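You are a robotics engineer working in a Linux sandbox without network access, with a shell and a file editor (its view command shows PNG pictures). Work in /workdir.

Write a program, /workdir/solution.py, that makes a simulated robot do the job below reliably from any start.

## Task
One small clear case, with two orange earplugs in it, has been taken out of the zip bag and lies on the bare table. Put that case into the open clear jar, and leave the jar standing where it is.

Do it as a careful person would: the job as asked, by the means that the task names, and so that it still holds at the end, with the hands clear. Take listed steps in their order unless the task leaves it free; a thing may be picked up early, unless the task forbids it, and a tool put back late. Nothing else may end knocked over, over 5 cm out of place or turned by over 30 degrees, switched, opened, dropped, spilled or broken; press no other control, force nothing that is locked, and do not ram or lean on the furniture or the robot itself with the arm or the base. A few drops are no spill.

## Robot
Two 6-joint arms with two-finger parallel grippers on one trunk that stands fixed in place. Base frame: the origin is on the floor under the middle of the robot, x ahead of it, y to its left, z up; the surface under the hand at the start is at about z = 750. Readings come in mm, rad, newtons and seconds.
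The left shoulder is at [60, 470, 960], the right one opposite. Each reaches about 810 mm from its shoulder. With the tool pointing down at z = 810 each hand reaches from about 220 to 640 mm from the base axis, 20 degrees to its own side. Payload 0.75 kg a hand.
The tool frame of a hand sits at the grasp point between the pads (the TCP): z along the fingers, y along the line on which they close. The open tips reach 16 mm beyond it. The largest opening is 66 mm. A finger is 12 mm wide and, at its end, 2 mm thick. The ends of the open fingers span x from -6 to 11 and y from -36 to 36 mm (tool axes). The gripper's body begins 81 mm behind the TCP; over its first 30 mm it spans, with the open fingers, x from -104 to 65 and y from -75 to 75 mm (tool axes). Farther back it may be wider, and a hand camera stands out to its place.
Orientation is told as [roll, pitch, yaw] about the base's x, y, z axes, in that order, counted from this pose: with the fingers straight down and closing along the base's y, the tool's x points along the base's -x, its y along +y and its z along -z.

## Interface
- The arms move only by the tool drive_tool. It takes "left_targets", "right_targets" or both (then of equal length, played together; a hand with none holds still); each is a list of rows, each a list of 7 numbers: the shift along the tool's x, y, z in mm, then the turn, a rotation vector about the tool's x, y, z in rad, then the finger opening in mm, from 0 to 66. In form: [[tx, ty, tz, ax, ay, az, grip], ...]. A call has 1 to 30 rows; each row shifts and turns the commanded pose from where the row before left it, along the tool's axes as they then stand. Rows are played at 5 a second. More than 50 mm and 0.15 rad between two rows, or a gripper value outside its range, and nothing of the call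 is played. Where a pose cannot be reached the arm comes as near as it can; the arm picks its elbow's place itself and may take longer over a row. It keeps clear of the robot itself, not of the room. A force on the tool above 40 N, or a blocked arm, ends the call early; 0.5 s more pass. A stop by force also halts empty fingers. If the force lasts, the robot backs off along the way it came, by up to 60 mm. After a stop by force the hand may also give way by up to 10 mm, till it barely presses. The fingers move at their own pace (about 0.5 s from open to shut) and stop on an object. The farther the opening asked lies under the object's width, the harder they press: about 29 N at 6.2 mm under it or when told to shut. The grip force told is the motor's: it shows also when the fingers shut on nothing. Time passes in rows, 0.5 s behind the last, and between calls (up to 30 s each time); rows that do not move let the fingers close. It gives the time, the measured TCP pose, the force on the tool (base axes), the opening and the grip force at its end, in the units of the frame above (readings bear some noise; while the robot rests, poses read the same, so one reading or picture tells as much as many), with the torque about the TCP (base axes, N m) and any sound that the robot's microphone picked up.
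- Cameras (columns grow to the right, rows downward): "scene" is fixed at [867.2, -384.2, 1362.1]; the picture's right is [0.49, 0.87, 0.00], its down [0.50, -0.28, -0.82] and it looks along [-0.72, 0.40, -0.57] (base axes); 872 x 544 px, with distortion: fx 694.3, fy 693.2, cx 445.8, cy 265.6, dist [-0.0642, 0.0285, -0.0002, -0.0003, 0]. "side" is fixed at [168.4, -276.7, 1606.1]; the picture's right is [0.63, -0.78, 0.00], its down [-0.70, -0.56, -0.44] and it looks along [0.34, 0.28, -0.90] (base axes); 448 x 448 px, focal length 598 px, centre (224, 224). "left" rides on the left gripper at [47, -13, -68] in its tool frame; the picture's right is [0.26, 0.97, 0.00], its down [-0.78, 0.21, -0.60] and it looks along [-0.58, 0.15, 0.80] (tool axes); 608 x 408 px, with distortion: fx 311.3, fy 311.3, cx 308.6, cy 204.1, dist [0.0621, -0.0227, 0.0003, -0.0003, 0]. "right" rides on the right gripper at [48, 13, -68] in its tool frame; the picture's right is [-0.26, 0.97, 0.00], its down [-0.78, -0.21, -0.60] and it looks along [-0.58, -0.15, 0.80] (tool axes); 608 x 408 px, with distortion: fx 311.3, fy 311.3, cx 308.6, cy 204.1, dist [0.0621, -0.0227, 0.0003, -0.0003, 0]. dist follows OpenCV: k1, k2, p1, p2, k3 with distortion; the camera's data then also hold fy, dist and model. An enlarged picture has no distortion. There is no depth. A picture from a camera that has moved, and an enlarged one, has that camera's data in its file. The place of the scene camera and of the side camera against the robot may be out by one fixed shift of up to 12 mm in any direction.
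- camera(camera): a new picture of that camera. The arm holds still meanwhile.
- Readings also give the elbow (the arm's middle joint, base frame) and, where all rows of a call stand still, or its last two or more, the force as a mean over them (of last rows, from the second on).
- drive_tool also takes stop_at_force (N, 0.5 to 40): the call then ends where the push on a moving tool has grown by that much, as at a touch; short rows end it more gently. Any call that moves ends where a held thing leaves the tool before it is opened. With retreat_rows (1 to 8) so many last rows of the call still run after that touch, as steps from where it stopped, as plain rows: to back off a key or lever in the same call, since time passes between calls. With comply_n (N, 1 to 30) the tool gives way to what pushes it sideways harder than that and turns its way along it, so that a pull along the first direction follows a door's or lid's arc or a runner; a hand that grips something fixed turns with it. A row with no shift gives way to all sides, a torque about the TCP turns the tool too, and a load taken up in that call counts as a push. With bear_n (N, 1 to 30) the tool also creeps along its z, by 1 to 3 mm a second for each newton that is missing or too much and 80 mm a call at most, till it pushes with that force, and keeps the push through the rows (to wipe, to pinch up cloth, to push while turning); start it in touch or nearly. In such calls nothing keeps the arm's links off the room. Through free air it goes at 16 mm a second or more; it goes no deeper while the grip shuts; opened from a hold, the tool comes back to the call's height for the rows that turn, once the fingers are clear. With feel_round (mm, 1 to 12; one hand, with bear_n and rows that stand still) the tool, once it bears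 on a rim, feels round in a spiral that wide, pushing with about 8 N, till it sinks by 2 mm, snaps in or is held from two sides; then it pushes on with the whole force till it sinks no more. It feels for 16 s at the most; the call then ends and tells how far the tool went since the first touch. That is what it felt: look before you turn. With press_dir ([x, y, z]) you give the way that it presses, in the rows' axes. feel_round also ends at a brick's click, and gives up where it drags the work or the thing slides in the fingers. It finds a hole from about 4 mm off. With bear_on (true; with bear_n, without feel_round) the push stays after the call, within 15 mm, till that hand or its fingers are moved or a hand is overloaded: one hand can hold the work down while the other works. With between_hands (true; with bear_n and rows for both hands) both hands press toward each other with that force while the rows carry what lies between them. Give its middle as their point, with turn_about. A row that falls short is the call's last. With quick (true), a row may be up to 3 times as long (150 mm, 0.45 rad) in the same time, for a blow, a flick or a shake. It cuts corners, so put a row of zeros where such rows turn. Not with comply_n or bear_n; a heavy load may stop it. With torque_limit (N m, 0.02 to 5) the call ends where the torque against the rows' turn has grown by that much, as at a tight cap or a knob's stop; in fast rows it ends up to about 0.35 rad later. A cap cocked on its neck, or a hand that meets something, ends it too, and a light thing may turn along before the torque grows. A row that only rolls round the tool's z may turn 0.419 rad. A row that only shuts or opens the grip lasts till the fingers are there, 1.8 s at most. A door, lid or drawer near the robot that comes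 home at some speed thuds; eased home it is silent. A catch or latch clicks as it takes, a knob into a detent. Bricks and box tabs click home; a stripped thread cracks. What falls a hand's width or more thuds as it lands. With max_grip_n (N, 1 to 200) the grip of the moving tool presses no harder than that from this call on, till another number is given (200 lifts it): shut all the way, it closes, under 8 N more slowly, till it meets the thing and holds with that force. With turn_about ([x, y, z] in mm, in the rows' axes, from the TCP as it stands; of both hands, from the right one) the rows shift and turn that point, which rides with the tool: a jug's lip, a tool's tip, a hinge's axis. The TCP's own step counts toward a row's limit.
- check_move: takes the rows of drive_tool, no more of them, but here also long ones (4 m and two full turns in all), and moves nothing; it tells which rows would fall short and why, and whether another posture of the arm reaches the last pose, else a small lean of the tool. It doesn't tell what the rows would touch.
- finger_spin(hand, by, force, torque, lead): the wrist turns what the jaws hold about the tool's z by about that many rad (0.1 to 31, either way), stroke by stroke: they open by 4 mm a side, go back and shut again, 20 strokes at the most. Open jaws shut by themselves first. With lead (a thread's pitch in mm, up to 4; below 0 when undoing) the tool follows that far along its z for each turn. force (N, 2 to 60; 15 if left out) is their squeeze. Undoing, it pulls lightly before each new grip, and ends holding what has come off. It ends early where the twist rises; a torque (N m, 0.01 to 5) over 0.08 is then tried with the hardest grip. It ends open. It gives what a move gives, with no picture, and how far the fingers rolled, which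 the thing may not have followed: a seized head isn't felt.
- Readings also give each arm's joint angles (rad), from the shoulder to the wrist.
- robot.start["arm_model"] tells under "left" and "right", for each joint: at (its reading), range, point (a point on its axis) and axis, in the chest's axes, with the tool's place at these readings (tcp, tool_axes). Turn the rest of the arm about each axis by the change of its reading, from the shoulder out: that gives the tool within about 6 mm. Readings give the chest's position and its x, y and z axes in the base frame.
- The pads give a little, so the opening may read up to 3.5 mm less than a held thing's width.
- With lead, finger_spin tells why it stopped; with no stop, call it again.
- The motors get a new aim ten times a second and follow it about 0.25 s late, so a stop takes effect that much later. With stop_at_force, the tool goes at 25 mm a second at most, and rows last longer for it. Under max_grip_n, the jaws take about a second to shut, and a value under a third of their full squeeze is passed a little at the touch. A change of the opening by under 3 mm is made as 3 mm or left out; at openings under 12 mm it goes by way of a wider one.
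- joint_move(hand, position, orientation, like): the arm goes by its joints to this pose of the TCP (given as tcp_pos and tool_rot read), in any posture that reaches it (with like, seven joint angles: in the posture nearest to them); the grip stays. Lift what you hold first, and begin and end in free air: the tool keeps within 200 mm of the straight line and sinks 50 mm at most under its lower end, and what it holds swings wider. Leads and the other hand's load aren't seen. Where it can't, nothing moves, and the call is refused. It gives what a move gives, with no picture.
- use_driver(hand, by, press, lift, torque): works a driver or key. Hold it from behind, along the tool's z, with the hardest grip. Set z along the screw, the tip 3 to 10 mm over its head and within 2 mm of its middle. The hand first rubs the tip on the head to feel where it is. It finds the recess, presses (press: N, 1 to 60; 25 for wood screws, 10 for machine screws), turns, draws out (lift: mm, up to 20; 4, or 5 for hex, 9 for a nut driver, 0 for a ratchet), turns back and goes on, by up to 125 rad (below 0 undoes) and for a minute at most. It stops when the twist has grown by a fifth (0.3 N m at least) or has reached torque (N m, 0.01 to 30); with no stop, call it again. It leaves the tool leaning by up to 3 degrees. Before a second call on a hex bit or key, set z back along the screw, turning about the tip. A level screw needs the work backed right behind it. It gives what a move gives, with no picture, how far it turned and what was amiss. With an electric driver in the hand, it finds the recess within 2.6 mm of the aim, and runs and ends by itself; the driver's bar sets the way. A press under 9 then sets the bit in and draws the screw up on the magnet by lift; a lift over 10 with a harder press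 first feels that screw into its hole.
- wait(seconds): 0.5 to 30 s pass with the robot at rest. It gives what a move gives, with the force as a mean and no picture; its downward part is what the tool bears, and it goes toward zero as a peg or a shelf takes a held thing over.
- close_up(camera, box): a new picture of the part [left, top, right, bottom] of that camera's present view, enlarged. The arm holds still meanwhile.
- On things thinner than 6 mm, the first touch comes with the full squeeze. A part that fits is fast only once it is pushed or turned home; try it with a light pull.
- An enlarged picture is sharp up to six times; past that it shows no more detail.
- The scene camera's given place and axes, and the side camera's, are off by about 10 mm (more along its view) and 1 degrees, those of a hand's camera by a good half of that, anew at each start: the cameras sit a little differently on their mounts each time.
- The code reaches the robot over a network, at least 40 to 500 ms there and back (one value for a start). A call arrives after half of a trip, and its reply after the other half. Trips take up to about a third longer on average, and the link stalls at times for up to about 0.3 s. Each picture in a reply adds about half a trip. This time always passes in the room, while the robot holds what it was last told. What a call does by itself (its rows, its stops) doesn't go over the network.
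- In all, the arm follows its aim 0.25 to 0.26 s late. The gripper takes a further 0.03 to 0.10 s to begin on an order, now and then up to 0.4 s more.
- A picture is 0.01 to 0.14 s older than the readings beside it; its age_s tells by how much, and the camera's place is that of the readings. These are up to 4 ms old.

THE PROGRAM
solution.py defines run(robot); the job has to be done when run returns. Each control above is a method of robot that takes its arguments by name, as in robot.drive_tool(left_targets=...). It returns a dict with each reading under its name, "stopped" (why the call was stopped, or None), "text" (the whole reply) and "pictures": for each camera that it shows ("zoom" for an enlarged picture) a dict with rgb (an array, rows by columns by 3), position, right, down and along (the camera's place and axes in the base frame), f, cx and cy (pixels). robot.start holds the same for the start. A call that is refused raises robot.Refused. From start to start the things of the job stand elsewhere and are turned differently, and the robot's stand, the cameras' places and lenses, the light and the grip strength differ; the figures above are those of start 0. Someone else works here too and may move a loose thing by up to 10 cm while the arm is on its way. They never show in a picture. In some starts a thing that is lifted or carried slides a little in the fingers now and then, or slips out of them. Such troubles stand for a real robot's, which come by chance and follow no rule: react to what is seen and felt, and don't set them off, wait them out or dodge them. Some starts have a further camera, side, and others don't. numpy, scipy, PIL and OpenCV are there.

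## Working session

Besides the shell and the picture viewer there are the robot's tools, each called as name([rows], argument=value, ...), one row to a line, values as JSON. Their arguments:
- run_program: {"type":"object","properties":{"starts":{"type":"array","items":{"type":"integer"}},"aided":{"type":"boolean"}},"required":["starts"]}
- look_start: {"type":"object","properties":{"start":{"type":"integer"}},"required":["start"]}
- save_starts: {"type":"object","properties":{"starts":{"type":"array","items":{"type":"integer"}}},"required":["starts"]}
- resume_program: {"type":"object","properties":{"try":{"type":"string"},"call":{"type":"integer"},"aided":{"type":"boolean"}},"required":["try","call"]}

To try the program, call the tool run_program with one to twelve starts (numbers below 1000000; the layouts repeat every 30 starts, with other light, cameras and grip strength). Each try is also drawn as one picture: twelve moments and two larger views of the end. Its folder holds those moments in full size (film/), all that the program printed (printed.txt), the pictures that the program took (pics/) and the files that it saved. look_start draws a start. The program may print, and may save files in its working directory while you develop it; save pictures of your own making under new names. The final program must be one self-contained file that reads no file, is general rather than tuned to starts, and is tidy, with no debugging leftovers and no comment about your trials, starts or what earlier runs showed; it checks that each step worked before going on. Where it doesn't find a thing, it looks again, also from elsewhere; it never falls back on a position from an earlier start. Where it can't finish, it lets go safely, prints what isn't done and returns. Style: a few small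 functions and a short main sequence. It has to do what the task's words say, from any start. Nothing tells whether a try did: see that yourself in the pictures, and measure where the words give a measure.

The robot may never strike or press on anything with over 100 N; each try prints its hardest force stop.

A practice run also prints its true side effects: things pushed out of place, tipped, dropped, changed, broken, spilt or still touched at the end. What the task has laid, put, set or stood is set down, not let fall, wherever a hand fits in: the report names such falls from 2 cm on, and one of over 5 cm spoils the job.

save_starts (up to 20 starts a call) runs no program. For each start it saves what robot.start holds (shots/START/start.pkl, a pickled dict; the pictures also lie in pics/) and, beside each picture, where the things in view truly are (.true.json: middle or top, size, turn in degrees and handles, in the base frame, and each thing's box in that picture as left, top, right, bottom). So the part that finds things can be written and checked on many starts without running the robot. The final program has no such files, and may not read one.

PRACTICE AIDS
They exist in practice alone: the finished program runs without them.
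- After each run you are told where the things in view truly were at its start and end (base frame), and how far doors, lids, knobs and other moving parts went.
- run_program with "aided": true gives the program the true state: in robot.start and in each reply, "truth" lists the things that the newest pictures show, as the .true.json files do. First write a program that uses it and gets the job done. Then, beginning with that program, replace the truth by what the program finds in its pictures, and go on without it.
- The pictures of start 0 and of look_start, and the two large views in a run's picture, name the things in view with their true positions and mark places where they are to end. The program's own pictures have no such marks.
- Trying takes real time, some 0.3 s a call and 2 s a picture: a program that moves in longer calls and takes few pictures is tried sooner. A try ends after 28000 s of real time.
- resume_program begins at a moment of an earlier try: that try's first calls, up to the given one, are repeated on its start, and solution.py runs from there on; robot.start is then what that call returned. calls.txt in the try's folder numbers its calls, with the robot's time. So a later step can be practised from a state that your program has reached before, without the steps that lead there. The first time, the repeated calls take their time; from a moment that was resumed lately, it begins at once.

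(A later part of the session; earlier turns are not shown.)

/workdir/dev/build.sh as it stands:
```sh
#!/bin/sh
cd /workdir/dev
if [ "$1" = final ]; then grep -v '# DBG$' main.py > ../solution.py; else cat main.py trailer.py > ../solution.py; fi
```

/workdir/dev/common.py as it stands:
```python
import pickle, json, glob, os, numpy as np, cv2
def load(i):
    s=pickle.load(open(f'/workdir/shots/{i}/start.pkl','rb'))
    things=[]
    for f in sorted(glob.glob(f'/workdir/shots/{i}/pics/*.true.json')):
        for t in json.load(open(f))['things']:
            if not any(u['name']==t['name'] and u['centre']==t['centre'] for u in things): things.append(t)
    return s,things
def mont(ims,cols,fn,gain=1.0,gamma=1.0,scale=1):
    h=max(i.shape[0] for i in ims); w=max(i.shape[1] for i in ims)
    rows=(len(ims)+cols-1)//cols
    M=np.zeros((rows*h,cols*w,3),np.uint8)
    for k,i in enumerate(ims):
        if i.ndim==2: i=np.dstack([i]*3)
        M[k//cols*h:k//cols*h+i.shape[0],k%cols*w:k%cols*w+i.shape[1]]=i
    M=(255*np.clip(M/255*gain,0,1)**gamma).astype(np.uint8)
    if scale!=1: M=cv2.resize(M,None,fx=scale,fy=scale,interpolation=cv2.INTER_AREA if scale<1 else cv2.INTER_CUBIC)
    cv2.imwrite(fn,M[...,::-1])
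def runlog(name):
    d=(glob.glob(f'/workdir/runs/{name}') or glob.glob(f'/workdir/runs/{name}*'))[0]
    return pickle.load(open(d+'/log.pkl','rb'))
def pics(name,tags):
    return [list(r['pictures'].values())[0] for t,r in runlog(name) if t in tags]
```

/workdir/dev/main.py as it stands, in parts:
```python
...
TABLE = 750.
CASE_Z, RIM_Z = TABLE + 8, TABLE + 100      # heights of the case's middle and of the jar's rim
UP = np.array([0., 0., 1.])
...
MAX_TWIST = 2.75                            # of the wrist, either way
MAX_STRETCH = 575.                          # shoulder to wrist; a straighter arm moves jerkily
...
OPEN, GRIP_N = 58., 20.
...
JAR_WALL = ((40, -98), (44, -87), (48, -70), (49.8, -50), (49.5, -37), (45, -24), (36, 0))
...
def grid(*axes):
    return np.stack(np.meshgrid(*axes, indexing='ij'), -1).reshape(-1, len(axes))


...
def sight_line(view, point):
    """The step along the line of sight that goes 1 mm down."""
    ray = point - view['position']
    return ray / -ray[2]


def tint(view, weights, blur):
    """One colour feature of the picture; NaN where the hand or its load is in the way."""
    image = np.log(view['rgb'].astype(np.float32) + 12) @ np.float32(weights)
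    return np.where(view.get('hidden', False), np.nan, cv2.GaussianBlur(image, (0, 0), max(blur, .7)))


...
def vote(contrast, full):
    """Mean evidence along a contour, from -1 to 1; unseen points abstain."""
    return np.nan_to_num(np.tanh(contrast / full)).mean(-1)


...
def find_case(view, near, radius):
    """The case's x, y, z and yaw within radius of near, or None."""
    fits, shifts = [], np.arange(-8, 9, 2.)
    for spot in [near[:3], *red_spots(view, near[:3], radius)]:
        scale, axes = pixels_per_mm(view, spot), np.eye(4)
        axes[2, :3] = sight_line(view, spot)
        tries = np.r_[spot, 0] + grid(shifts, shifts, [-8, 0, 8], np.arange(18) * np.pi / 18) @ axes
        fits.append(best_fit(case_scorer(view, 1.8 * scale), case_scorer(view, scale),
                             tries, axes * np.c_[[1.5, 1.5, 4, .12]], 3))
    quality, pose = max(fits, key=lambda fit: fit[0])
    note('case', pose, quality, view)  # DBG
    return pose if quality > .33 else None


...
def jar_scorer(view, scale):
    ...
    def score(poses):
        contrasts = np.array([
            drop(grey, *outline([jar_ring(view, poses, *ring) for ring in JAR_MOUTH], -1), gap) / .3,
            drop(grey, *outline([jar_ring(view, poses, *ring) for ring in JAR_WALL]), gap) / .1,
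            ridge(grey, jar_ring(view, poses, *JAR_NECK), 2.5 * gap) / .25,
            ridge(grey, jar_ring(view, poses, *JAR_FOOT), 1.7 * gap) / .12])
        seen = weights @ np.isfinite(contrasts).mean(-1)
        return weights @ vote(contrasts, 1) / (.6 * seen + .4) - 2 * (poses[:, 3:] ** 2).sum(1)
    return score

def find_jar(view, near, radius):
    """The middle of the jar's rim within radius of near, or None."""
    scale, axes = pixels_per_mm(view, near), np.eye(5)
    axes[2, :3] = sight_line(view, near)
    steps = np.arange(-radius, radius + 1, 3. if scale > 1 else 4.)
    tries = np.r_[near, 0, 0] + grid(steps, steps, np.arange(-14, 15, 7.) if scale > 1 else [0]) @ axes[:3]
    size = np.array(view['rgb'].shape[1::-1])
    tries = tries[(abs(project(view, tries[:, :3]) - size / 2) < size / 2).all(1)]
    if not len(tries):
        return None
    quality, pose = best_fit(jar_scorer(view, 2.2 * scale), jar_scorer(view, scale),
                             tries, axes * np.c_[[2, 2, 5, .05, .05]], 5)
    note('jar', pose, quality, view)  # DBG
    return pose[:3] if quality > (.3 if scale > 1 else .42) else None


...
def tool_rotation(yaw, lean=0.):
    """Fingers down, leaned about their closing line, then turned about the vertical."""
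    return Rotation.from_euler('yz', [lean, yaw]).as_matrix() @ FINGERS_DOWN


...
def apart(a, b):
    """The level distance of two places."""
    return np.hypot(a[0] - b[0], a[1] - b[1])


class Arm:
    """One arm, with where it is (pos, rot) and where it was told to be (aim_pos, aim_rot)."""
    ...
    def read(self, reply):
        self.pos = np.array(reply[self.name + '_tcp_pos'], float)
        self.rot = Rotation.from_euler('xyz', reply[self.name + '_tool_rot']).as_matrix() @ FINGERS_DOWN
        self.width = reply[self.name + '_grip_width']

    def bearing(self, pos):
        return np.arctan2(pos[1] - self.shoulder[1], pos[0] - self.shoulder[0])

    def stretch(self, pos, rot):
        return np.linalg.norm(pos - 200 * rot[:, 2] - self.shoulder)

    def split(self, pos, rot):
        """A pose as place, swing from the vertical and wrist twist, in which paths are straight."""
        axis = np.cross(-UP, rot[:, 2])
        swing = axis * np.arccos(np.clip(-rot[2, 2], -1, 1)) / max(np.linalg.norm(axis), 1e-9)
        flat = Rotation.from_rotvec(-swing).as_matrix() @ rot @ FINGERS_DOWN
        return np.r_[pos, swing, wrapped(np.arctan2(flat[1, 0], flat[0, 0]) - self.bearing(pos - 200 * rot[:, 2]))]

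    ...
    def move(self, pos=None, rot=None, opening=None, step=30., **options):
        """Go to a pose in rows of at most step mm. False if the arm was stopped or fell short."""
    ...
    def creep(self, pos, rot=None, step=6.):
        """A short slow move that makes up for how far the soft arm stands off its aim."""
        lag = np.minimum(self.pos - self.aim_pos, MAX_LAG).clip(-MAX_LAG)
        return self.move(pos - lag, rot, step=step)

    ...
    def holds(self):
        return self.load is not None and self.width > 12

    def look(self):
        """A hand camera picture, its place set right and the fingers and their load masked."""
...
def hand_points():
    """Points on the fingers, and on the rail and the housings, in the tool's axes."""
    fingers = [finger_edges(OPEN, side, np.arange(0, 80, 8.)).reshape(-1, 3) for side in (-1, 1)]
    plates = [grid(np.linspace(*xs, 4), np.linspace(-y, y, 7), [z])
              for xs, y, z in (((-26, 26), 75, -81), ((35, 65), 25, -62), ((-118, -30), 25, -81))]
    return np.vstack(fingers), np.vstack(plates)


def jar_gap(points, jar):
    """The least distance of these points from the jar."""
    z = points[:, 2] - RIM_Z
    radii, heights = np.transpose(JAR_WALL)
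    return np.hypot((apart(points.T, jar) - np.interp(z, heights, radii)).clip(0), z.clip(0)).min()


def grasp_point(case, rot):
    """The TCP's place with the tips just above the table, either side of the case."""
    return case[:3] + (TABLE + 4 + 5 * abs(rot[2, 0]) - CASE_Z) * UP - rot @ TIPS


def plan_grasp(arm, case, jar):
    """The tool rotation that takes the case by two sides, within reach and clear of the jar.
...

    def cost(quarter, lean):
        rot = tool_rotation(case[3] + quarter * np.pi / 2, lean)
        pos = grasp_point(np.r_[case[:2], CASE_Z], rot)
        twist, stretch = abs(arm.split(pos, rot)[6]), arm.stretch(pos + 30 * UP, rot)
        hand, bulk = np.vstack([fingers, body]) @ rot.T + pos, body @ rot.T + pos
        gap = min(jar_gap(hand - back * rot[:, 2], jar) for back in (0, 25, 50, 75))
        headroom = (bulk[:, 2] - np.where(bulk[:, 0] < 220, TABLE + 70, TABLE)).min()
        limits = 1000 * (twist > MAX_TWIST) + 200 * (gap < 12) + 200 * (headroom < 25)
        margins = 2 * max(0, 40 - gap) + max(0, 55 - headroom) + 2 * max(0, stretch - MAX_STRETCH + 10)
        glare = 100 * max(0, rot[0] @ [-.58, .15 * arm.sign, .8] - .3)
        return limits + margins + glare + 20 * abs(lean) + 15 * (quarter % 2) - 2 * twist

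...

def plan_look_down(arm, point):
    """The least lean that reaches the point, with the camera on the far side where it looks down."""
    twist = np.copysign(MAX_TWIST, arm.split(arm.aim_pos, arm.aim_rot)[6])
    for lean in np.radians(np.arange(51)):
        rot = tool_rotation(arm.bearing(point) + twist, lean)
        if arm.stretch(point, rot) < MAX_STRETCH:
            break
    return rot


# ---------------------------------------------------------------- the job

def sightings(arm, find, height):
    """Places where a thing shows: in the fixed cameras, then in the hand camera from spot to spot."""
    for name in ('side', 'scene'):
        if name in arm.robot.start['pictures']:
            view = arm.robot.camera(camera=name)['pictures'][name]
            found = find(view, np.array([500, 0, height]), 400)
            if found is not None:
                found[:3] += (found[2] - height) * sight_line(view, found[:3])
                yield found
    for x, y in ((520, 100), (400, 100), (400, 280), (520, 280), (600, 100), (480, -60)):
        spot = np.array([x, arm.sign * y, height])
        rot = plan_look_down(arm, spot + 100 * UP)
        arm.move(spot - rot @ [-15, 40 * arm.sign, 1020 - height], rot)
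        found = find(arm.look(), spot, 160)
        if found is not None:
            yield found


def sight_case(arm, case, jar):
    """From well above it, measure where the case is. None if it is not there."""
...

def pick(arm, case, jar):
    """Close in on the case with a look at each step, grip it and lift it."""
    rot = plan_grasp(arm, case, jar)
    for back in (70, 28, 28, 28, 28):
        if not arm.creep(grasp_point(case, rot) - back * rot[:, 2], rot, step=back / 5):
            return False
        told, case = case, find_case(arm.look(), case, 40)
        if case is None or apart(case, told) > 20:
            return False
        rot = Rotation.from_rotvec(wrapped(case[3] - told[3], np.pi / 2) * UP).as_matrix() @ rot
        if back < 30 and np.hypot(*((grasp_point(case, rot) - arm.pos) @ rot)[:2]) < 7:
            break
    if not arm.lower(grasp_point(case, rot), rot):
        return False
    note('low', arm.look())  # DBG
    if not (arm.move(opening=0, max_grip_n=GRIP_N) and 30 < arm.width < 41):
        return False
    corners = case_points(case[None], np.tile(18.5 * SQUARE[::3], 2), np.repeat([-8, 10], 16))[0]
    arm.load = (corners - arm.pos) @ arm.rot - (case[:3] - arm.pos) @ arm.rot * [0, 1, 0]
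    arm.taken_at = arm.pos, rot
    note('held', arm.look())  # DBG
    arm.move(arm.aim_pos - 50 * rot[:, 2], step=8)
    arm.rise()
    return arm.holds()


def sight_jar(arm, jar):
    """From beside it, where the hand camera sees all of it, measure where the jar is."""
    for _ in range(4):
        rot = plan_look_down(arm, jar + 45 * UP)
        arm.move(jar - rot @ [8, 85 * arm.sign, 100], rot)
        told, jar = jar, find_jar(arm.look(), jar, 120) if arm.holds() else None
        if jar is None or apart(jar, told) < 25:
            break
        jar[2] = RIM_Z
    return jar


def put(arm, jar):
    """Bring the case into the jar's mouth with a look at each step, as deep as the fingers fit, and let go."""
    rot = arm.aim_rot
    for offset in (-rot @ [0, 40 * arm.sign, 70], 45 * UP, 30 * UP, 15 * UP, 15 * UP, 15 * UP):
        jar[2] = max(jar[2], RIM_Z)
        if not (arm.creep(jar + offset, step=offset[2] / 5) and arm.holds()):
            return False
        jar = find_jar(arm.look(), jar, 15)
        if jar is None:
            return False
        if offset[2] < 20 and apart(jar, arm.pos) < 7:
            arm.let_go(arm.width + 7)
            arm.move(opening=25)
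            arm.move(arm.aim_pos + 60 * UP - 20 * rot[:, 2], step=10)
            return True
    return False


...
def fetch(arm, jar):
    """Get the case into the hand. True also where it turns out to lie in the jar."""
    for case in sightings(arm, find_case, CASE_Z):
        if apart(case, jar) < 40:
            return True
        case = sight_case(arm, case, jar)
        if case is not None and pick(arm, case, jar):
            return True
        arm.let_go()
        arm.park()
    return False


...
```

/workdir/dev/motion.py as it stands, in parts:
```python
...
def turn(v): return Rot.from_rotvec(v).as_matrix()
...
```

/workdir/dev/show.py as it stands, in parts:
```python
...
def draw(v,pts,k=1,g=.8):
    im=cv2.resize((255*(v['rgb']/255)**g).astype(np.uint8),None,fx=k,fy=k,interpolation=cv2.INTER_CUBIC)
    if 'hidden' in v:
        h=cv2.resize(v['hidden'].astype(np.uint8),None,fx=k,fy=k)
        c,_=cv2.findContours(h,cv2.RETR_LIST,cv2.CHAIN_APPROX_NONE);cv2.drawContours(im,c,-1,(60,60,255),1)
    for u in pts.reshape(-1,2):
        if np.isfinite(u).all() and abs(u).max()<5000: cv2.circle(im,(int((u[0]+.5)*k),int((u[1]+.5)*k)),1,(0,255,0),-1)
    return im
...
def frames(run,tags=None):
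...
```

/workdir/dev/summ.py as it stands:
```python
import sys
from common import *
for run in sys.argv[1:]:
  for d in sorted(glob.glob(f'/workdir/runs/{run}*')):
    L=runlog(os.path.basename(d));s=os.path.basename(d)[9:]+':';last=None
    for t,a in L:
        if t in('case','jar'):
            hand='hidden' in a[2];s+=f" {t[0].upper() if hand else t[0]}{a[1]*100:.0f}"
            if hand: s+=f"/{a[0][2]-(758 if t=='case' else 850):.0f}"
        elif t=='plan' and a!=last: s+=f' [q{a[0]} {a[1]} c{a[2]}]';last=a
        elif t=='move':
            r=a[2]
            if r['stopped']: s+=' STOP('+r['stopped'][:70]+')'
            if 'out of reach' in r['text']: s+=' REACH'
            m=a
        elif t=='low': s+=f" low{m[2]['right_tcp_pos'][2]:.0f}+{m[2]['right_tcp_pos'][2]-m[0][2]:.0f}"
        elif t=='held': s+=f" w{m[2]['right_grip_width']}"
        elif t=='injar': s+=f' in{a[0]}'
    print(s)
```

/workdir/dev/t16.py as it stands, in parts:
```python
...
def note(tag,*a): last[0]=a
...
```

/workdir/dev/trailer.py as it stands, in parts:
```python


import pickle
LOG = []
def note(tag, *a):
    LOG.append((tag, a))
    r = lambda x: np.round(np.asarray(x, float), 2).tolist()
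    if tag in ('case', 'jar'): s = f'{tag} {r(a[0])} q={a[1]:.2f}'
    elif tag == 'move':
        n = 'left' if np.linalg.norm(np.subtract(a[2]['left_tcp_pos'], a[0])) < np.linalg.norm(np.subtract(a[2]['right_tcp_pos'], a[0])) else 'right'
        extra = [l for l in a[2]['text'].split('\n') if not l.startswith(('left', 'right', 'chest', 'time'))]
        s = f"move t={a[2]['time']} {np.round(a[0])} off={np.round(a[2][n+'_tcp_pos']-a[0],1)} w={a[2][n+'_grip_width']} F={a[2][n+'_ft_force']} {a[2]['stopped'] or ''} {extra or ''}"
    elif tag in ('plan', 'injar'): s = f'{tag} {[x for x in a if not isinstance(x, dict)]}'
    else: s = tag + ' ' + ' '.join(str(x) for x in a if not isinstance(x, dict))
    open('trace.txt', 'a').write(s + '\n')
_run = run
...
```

```bash
cd /workdir/dev && python3 summ.py 010; cut -c1-230 ../runs/010_start3064/trace.txt | sed -n 6,40p
```

```text
3002: j52 c81 [q0 0 c-4] C83/5 [q0 0 c-3] C88/4 C90/2 low772+7 w34.6 J70/0 J58/0 J45/1 J45/0 J59/-2 J81/-2 in33
3033: j68 c87 [q2 0 c-5] C78/6 C82/4 C87/2 low771+6 w34.4 REACH J62/0 J54/0 J54/0 J53/0 J55/-2 J71/-3 in35
3064: j56 c87 [q2 0 c-5] C83/6 [q1 0 c11] C83/7 C86/4 C88/2 C87/3 low771+3 w36.1 J63/1 J55/0 J28/-23 j25 j49 J66/0 J70/1 J51/0 J33/0 J47/0 J47/-3 J72/-3 in27
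3096: j34 j48 c79 [q0 0 c-3] C83/2 C83/2 C79/2 low772+6 w34.3 J68/0 J61/0 J57/1 J55/1 J61/0 J78/-0 in31
3127: j36 j55 c79 [q0 0 c-5] C78/5 [q0 0 c-4] C84/4 C86/2 low771+5 w34.4 J68/0 J57/0 J44/0 J65/0 J65/-1 J80/-2 in31
3158: j64 c86 [q2 0 c-4] C81/5 [q2 0 c-5] C86/4 C89/2 low772+5 w34.3 REACH J63/1 J53/0 J47/3 J50/4 J52/2 J71/1 in35
3190: j62 c83 [q2 25 c14] C86/4 [q3 15 c17] C84/2 [q3 10 c15] C84/1 C89/1 low771+5 w36.1 REACH J64/0 J57/0 J55/0 J53/0 J56/-2 J74/-3 in32
3221: j48 c83 [q2 10 c-2] C85/5 [q2 0 c-5] C88/6 C91/4 low772+3 w34.4 J61/0 J51/0 J35/0 J40/0 J50/-2 J78/-3 in34
3253: j48 c78 [q2 5 c-1] C81/6 [q2 0 c-4] C85/5 C88/3 low772+6 w34.5 REACH J63/0 J56/0 J55/0 J56/0 J60/-1 J74/-2 in31
3284: j68 c79 [q2 10 c-2] C79/4 [q2 5 c-3] C83/3 C90/2 low770+6 w34.5 J62/0 J59/0 J52/0 J50/0 J54/-3 J76/-4 in29
3316: j52 c80 [q1 20 c26] C82/6 [q1 25 c41] C84/5 C89/4 low773+4 w36.3 J62/0 J58/0 J52/0 J49/0 J53/-1 J69/-0 in28
3347: j59 c86 [q0 20 c3] C81/7 [q0 5 c-1] C87/3 C87/1 low772+6 w34.5 J61/0 J57/0 J44/2 J48/2 J56/-2 J76/-2 in29
move t=15.8 [ 465. -197.  930.] off=[ 0.6 -2.2  2.6] w=58.1 F=[-14.6, -10.6, -2.8]  
case [441.16, -195.56, 763.8, 0.92] q=0.83
plan [1, 0, 11]
plan [1, 0, 11]
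move t=23.6 [ 453. -205.  936.] off=[  2.9   0.8 -15.2] w=58.1 F=[17.4, 11.6, -1.9]  
move t=25.3 [ 453. -205.  936.] off=[  0.8  -0.5 -13.5] w=58.1 F=[16.5, 10.4, -2.2]  
case [439.17, -193.93, 764.98, 0.91] q=0.83
plan [1, 0, 11]
plan [1, 0, 11]
move t=28.6 [ 438. -193.  857.] off=[3.6 0.2 7.1] w=58.1 F=[2.0, 0.5, 5.8]  
case [440.48, -199.51, 762.32, 0.89] q=0.86
move t=32.7 [ 437. -200.  795.] off=[2.5 2.3 8. ] w=58.1 F=[1.9, 2.3, 6.0]  
case [443.65, -205.07, 760.23, 0.88] q=0.88
move t=35.2 [ 441. -207.  792.] off=[2.4 2.3 7.8] w=58.1 F=[2.1, 1.4, 5.7]  
case [445.09, -205.42, 760.89, 0.9] q=0.87
move t=38.9 [ 443. -208.  765.] off=[0.8 0.3 4.9] w=58.1 F=[-9.8, -6.9, 4.8]  
move t=39.8 [ 444. -206.  768.] off=[ 0.8 -0.9  3.1] w=58.1 F=[-11.3, -8.5, 3.1]  
low 
move t=41.9 [ 444. -206.  768.] off=[ 1.5 -0.4  4.1] w=36.1 F=[-8.7, -5.5, 2.3]  
held 
move t=44.3 [ 444. -206.  818.] off=[ -4.6  -4.8 -16. ] w=36.1 F=[0.3, -0.4, -9.6]  
move t=46.9 [ 444. -206.  941.] off=[ -1.2  -2.4 -15.5] w=36.1 F=[1.9, 1.8, -8.4]  
move t=50.4 [ 533. -149.  933.] off=[ 0.6 -1.4  7.6] w=36.1 F=[0.1, -0.5, 5.0]  
jar [556.3, -48.06, 851.33, 0.05, -0.08] q=0.63
move t=54.0 [534. -95. 904.] off=[-0.5 -2.7  2.8] w=36.1 F=[-14.1, -14.3, -0.6]  
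jar [552.76, -51.49, 846.7, 0.05, -0.07] q=0.55
move t=56.8 [553. -49. 892.] off=[ 0.4 -3.5  3.2] w=36.1 F=[-17.8, -18.0, -1.0]  
jar [539.88, -51.3, 826.8, -0.01, -0.03] q=0.28
move t=58.8 [553. -49. 922.] off=[ 0.5 -3.2 -7.2] w=36.1 F=[-12.2, -13.0, -3.9]  
jar [400.38, 101.63, 875.67, -0.04, 0.01] q=0.25
jar [535.86, -43.44, 857.19, -0.01, 0.0] q=0.49
move t=64.5 [ 515. -137.  938.] off=[ -0.1   0.7 -17.2] w=36.1 F=[16.6, 13.8, -1.0]  
jar [554.6, -50.37, 849.36, 0.05, -0.08] q=0.66
move t=67.2 [ 529. -148.  935.] off=[ -2.3   0.2 -17.8] w=36.1 F=[16.5, 14.2, -2.1]  
jar [557.06, -50.87, 851.38, 0.05, -0.08] q=0.70
```

View /workdir/runs/010_start3064/film.png

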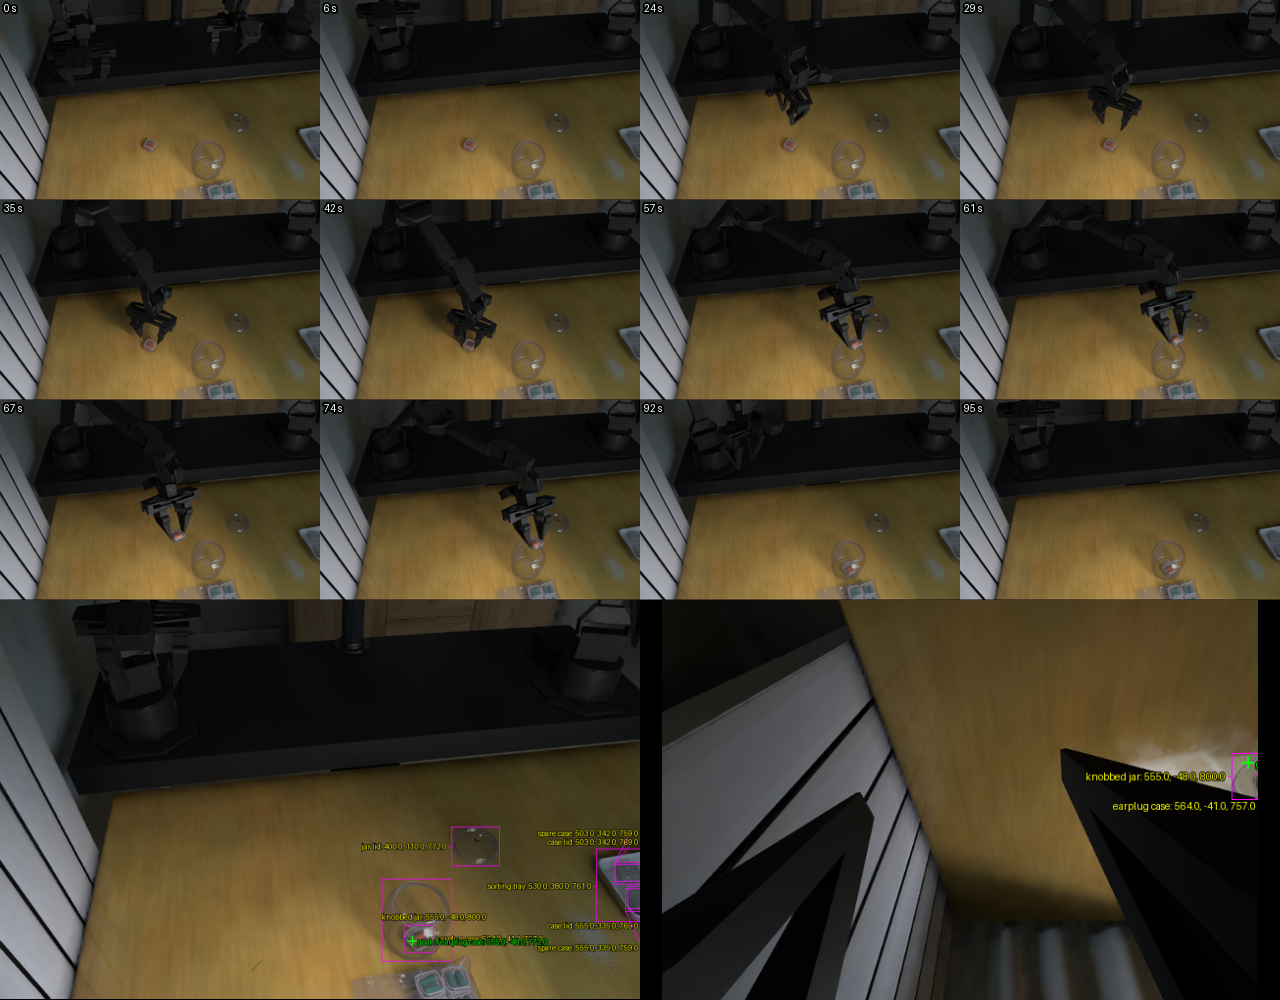

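```bash
cd /workdir/dev && grep -h -B1 -A2 "out of reach" ../runs/010_start3033/trace.txt ../runs/010_start3190/trace.txt | cut -c1-420; python3 - <<'EOF'
from show import *
ims=[]
for r,ix in(('010_start3064',(1,2,5,6)),('010_start3221',(1,2,3,4)),('010_start3127',(1,2,3,4))):
    f=frames(r,['jar']);ims+=[f[i] for i in ix]
mont(ims,4,'m.png')
for r in('010_start3033','010_start3190'):
    for t,a in runlog(r):
        if t=='move' and 'out of reach' in a[2]['text']: print(a[2]['right_joint angles'])
EOF
```

```text
[0.536, 1.009, 0.0, 0.279, 0.037, 1.785, 2.574]
[0.522, 1.018, 0.0, 0.281, 0.049, 1.784, 2.555]
```

View /workdir/dev/m.png

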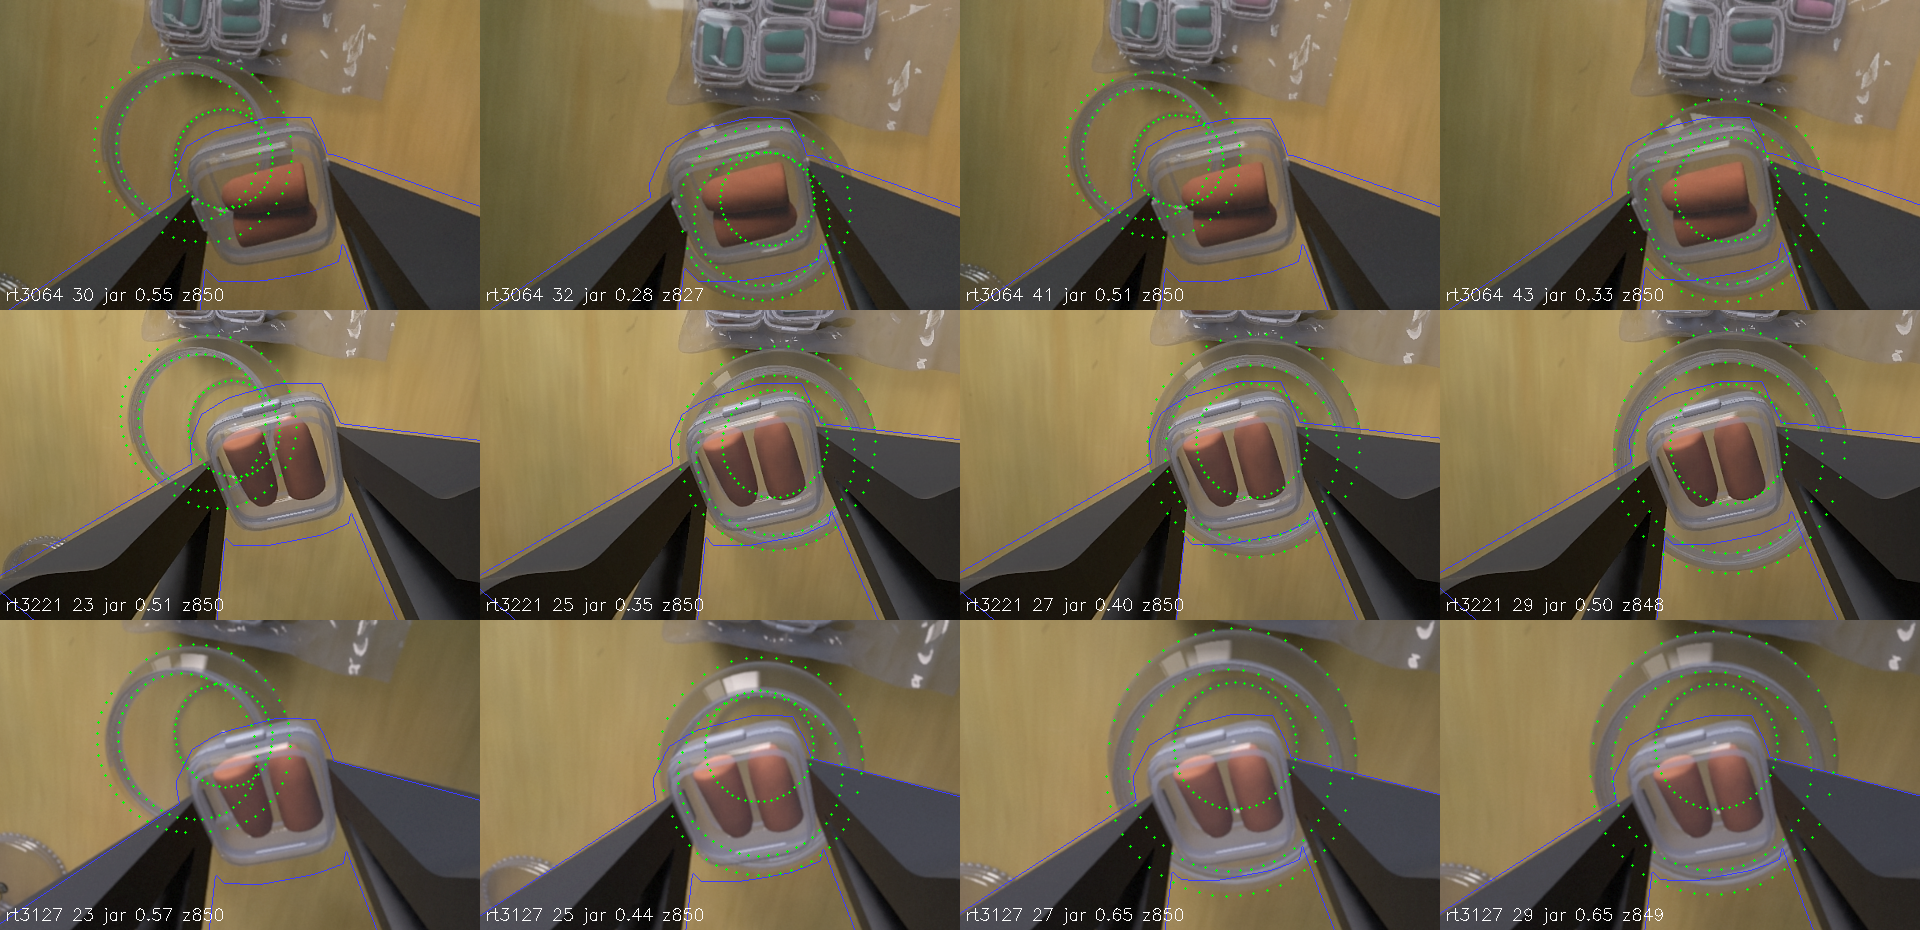

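```bash
cd /workdir/dev && python3 - <<'EOF'
s=open('main.py').read()
def rep(a,b):
    global s
    assert s.count(a)==1,a
    s=s.replace(a,b)
rep('''        return weights @ vote(contrasts, 1) / (.6 * seen + .4) - 2 * (poses[:, 3:] ** 2).sum(1)
''','''        unlikely = 2 * (poses[:, 3:] ** 2).sum(1) + ((poses[:, 2] - RIM_Z) / 80) ** 2
        return weights @ vote(contrasts, 1) / (.6 * seen + .4) - unlikely
''')
rep("(.3 if scale > 1 else .42)","(.27 if scale > 1 else .42)")
rep("note('jar', pose, quality, view)","note('jar', pose.copy(), quality, view)")
rep("note('case', pose, quality, view)","note('case', pose.copy(), quality, view)")
a=s.index('def plan_look_down');b=s.index('# ---------------------------------------------------------------- the job')
s=s[:a]+'''def plan_view(arm, point, offset):
    """A pose from which the point lies at offset in the tool's axes, and which reaches over it too.

    The hand leans no more than it must, with its camera on the far side, where that looks down.
    """
    twist = np.copysign(MAX_TWIST, arm.split(arm.aim_pos, arm.aim_rot)[6])
    for lean in np.radians(np.arange(51)):
        rot = tool_rotation(arm.bearing(point) + twist, lean)
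        pos = point - rot @ offset
        if arm.stretch(point + 40 * UP, rot) < MAX_STRETCH and arm.stretch(pos, rot) < MAX_STRETCH + 20:
            break
    return pos, rot


'''+s[b:]
rep('''        rot = plan_look_down(arm, spot + 100 * UP)
        arm.move(spot - rot @ [-15, 40 * arm.sign, 1020 - height], rot)
''','''        arm.move(*plan_view(arm, spot, [-15, 40 * arm.sign, RIM_Z + 160 - height]))
''')
rep('''        rot = plan_look_down(arm, jar + 45 * UP)
        arm.move(jar - rot @ [8, 85 * arm.sign, 100], rot)
''','''        arm.move(*plan_view(arm, jar, [8, 85 * arm.sign, 100]))
''')
rep('''    for offset in (-rot @ [0, 40 * arm.sign, 70], 45 * UP, 30 * UP, 15 * UP, 15 * UP, 15 * UP):
        jar[2] = max(jar[2], RIM_Z)
        if not (arm.creep(jar + offset, step=offset[2] / 5) and arm.holds()):
''','''    for height, aside in ((48, 30), (28, 0), (15, 0), (15, 0), (15, 0)):
        goal = np.r_[jar[:2], max(jar[2], RIM_Z) + height] - aside * arm.sign * rot[:, 1]
        if not (arm.creep(goal, step=height / 4) and arm.holds()):
''')
rep("if offset[2] < 20 and","if height < 20 and")
rep("jar = find_jar(arm.look(), jar, 15)","jar = find_jar(arm.look(), jar, 18)")
open('main.py','w').write(s)
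EOF
./build.sh
cat > slide.py <<'EOF'
import sys
from common import *
import main as M
for run in sys.argv[1:]:
  for d in sorted(glob.glob(f'/workdir/runs/{run}*')):
    out=[];held=False
    for t,a in runlog(os.path.basename(d)):
        vs=[x for x in a if isinstance(x,dict) and 'hidden' in x]
        if t=='held': held=True
        if t=='move' and a[2]['right_grip_width']>40: held=False
        if vs and held:
            v=dict(vs[0]);h=v.pop('hidden');r=M.tint(v,M.RED,2);m=(r>np.median(r[~h])+.15)&h;m[:,:200]=0;m[:,420:]=0;m[290:]=0
            y,x=np.nonzero(m);out.append((round(x.mean()),round(y.mean())) if len(x) else None)
    print(os.path.basename(d)[9:],out[0],out[1],out[-1],end=' | ')
EOF
python3 slide.py 008 009 010
```

```text
120 (321, 135) (321, 136) (321, 137) | 129 (273, 155) (299, 160) (298, 162) | 139 (297, 135) (300, 145) (299, 148) | 202 (276, 183) (282, 192) (283, 197) | 204 (312, 156) (312, 156) (313, 157) | 206 (302, 149) (307, 150) (305, 150) | 209 (288, 163) (292, 166) (296, 171) | 211 (320, 139) (330, 155) (331, 156) | 215 (302, 127) (306, 146) (306, 146) | 219 (305, 159) (306, 161) (307, 162) | 222 (313, 155) (315, 163) (316, 164) | 3002 (318, 127) (325, 141) (327, 142) | 3033 (300, 174) (301, 174) (300, 174) | 3064 (300, 176) (304, 197) (307, 200) | 3096 (310, 159) (303, 180) (305, 181) | 3127 (304, 166) (307, 172) (310, 173) | 3158 (301, 150) (303, 152) (302, 151) | 3190 (311, 149) (321, 155) (322, 158) | 3221 (313, 145) (313, 151) (316, 152) | 3253 (293, 137) (306, 153) (302, 152) | 3284 (317, 152) (324, 156) (321, 155) | 3316 (300, 162) (295, 154) (297, 155) | 3347 (320, 139) (324, 150) (325, 153) | 
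```

```bash
cd /workdir/dev && python3 - <<'EOF'
from show import *
A=[];B=[];C=[]
for r in('010_start3064','010_start3096','009_start215','009_start211','010_start3002','010_start3253','009_start202'):
    L=runlog(r);vs=[(t,x) for t,a in L for x in a if isinstance(x,dict) and 'hidden' in x]
    i=[k for k,(t,x) in enumerate(vs) if t=='held'][0]
    for lst,k in((A,i),(B,i+1),(C,-3)): lst.append(draw(vs[k][1],np.zeros((0,2)))[70:290,190:420])
mont(A+B+C,7,'m.png')
EOF
```

```text
(no output)
```

View /workdir/dev/m.png

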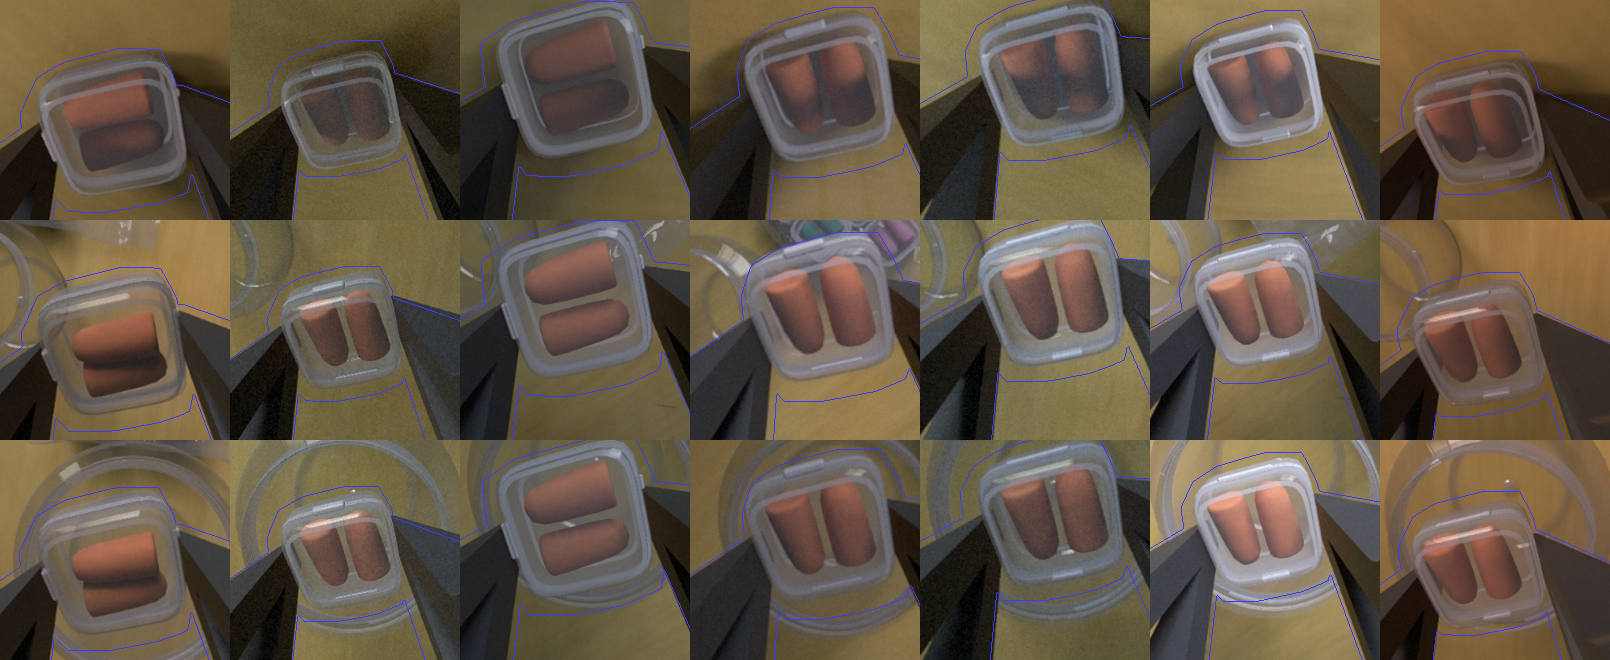

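```bash
cd /workdir/dev && cat > p3.py <<'EOF'
from common import *
import main as M,time
from main import *
M.note=lambda *a:None
class R: pass
s,t=load(9);r=R();r.start=s;arm=M.Arm(r,'right')
fingers, body = hand_points();H=np.vstack([fingers, body])
def evalu(case,jar,rot):
    pos=grasp_point(case,rot);hand=H@rot.T+pos
    return min(jar_gap(hand-b*rot[:,2],jar) for b in(0,25,50,75)),arm.stretch(pos,rot),(body@rot.T+pos)[:,2].min()-750,abs(arm.split(pos,rot)[6])
rng=np.random.default_rng(0)
if __name__=='__main__':
  for d in(62,70,80,90,100):
    out=[]
    for k in range(50):
        jar=np.array([rng.choice([505,505,555,605]),rng.choice([-48,-98]),850.]);a=np.radians(rng.uniform(130,300))
        case=np.r_[jar[0]+d*np.cos(a),jar[1]+d*np.sin(a),758,rng.uniform(0,np.pi)]
        out.append(evalu(case,jar,M.plan_grasp(arm,case,jar)))
    o=np.array(out);print(d,'gap',np.percentile(o[:,0],[0,10,25,50]).round(),'stretch',np.percentile(o[:,1],[50,90,100]).round(),'head',o[:,2].min().round(),'tw',o[:,3].max().round(2))
EOF
python3 p3.py
```

```text
62 gap [0. 0. 0. 0.] stretch [552. 567. 645.] head 25.0 tw 2.75
70 gap [ 0.  0. 12. 14.] stretch [527. 591. 678.] head 25.0 tw 2.75
80 gap [12. 14. 15. 22.] stretch [534. 592. 673.] head 32.0 tw 2.72
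90 gap [12. 13. 15. 27.] stretch [501. 575. 592.] head 25.0 tw 2.75
100 gap [13. 21. 26. 36.] stretch [519. 588. 646.] head 25.0 tw 2.74
```

```bash
cd /workdir/dev && python3 - <<'EOF'
s=open('main.py').read()
def rep(a,b):
    global s
    assert s.count(a)==1,a
    s=s.replace(a,b)
rep('''    """The least distance of these points from the jar."""
    z = points[:, 2] - RIM_Z
    radii, heights = np.transpose(JAR_WALL)
    return np.hypot((apart(points.T, jar) - np.interp(z, heights, radii)).clip(0), z.clip(0)).min()
''','''    """The least distance of these points from the jar, below 0 inside it."""
    radii, heights = np.transpose(JAR_WALL)
    above = points[:, 2] - RIM_Z
    beside = apart(points.T, jar) - np.interp(above, heights, radii)
    return np.where(above > 0, np.hypot(beside.clip(0), above), beside).min()
''')
a=s.index("    def cost(quarter, lean):");b=s.index('def plan_view')
s=s[:a]+'''    def rotation(quarter, skew, lean):
        return tool_rotation(case[3] + quarter * np.pi / 2 + skew, lean)

    def cost(choice):
        (quarter, skew, lean), rot = choice, rotation(*choice)
        pos = grasp_point(np.r_[case[:2], CASE_Z], rot)
        twist, stretch = abs(arm.split(pos, rot)[6]), arm.stretch(pos + 30 * UP, rot)
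        hand, bulk = np.vstack([fingers, body]) @ rot.T + pos, body @ rot.T + pos
        gap = jar_gap(np.vstack([hand - back * rot[:, 2] for back in (0, 25, 50, 75)]), jar)
        headroom = (bulk[:, 2] - np.where(bulk[:, 0] < 220, TABLE + 70, TABLE)).min()
        limits = 1000 * (twist > MAX_TWIST or stretch > MAX_STRETCH + 25 or headroom < 22) + 15 * max(0, 15 - gap)
        margins = 2 * max(0, 40 - gap) + max(0, 55 - headroom) + 2 * max(0, stretch - MAX_STRETCH + 10)
        glare = 100 * max(0, rot[0] @ [-.58, .15 * arm.sign, .8] - .3)
        return limits + margins + glare + 20 * abs(lean) + 80 * abs(skew) + 15 * (quarter % 2) - 2 * twist

    choice = min(grid(range(4), np.linspace(-.4, .4, 5), np.radians(np.arange(-40, 41, 5))), key=cost)
    note('plan', f'{choice[0]:.0f}s{choice[1]:.1f}', round(np.degrees(choice[2])), round(cost(choice)))  # DBG
    return rotation(*choice)


'''+s[b:]
a=s.index("def sightings");b=s.index('def pick')
s=s[:a]+'''def fixed_views(robot):
    """A new picture from each fixed camera in turn."""
    for name in ('side', 'scene'):
        if name in robot.start['pictures']:
            yield robot.camera(camera=name)['pictures'][name]


def spot(view, find, height):
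    """Where a fixed camera shows a thing that is at this height, or None."""
    found = find(view, np.array([500, 0, height]), 400)
    if found is not None:
        found[:3] += (found[2] - height) * sight_line(view, found[:3])
    return found


def sightings(arm, find, height):
    """Places where a thing shows: in the fixed cameras, then in the hand camera over the table."""
    def sweep():
        for x, y in ((520, 100), (400, 100), (400, 280), (520, 280), (600, 100), (480, -60)):
            middle = np.array([x, arm.sign * y, height])
            arm.move(*plan_view(arm, middle, [-15, 40 * arm.sign, RIM_Z + 160 - height]))
            yield find(arm.look(), middle, 160)

    finds = chain((spot(view, find, height) for view in fixed_views(arm.robot)), sweep())
    return (found for found in finds if found is not None)


def jar_beside(robot, case, jar):
    """The jar's present place, from its offset to the case in one picture, where the camera's error cancels."""
    for view in fixed_views(robot):
        seen_jar = spot(view, find_jar, RIM_Z)
        seen_case = None if seen_jar is None else spot(view, find_case, CASE_Z)
        if seen_case is not None:
            return seen_jar + np.r_[(case - seen_case)[:2], 0]
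    return jar


def hover(arm, case, jar):
    """Go well above the case and measure it. Gives it and the grasp's rotation, or None."""
    rot = plan_grasp(arm, case, jar)
    for _ in range(4):
        arm.move(grasp_point(case, rot) - rot @ [-15, 0, 160], rot, OPEN)
        told, case = case, find_case(arm.look(), case, 140)
        if case is None:
            return None
        jar = jar_beside(arm.robot, case, jar)
        tried, rot = rot, plan_grasp(arm, case, jar)
        if apart(case, told) < 45 and Rotation.from_matrix(tried.T @ rot).magnitude() < .5:
            break
    return case, rot


'''+s[b:]
rep('''def pick(arm, case, jar):
    """Close in on the case with a look at each step, grip it and lift it."""
    rot = plan_grasp(arm, case, jar)
''','''def pick(arm, case, rot):
    """Close in on the case with a look at each step, grip it and lift it."""
''')
rep('''        case = sight_case(arm, case, jar)
        if case is not None and pick(arm, case, jar):
''','''        grasp = hover(arm, case, jar)
        if grasp is not None and pick(arm, *grasp):
''')
open('main.py','w').write(s)
EOF
python3 p3.py
cat > inject.py <<'EOF'


# practice only: wrong or missing findings, to run the recovery paths
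_find_case, _find_jar, _spot, _run2 = find_case, find_jar, spot, run
ST = dict(mode=None, n={}, arm=None)
def count(k):
    ST['n'][k] = ST['n'].get(k, 0) + 1
    return ST['n'][k]
def spot(view, find, height):
    what = 'case' if height == CASE_Z else 'jar'
    if ST['mode'] == 'sweep': return None
    f = _spot(view, find, height)
    if f is not None and ST['mode'] and ST['mode'].startswith(what + '_off') and count('off') == 1:
        a = np.radians(float(ST['mode'].split(':')[1])); f[:2] += 100 * np.array([np.cos(a), np.sin(a)])
        if what == 'case': f[3] += .6
    return f
def find_case(view, near, radius):
    if ST['mode'] == 'late' and radius == 40 and count('late') == 2: return None
    return _find_case(view, near, radius)
def find_jar(view, near, radius):
    if ST['mode'] == 'nojar' and any(t == 'held' for t, _ in LOG): return None
    if ST['mode'] == 'unsure' and radius == 20: return None
    return _find_jar(view, near, radius)
def run(robot):
    c = min((t for t in robot.start['truth'] if t['name'] == 'earplug case'), key=lambda t: t['centre'][0])['centre']
    ST['mode'] = MODES[min(MODES, key=lambda k: apart(k, c))]
    print('mode', ST['mode'])
    _run2(robot)
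MODES = {(421, -247): 'sweep', (402, -210): 'case_off:0', (459, -280): 'case_off:120', (450, -207): 'jar_off:30',
         (385, -249): 'jar_off:270', (426, -251): 'nojar', (456, -276): 'unsure', (405, -71): 'late', (537, -151): 'sweep'}
EOF
cat main.py trailer.py inject.py > ../solution.py
```

```text
62 gap [ 4. 13. 15. 15.] stretch [512. 574. 599.] head 25.0 tw 2.29
70 gap [10. 15. 15. 17.] stretch [506. 572. 593.] head 25.0 tw 2.73
80 gap [-15.  16.  17.  24.] stretch [529. 568. 597.] head 25.0 tw 2.75
90 gap [18. 19. 26. 31.] stretch [499. 567. 592.] head 25.0 tw 2.75
100 gap [21. 23. 33. 36.] stretch [520. 566. 577.] head 25.0 tw 2.74
```

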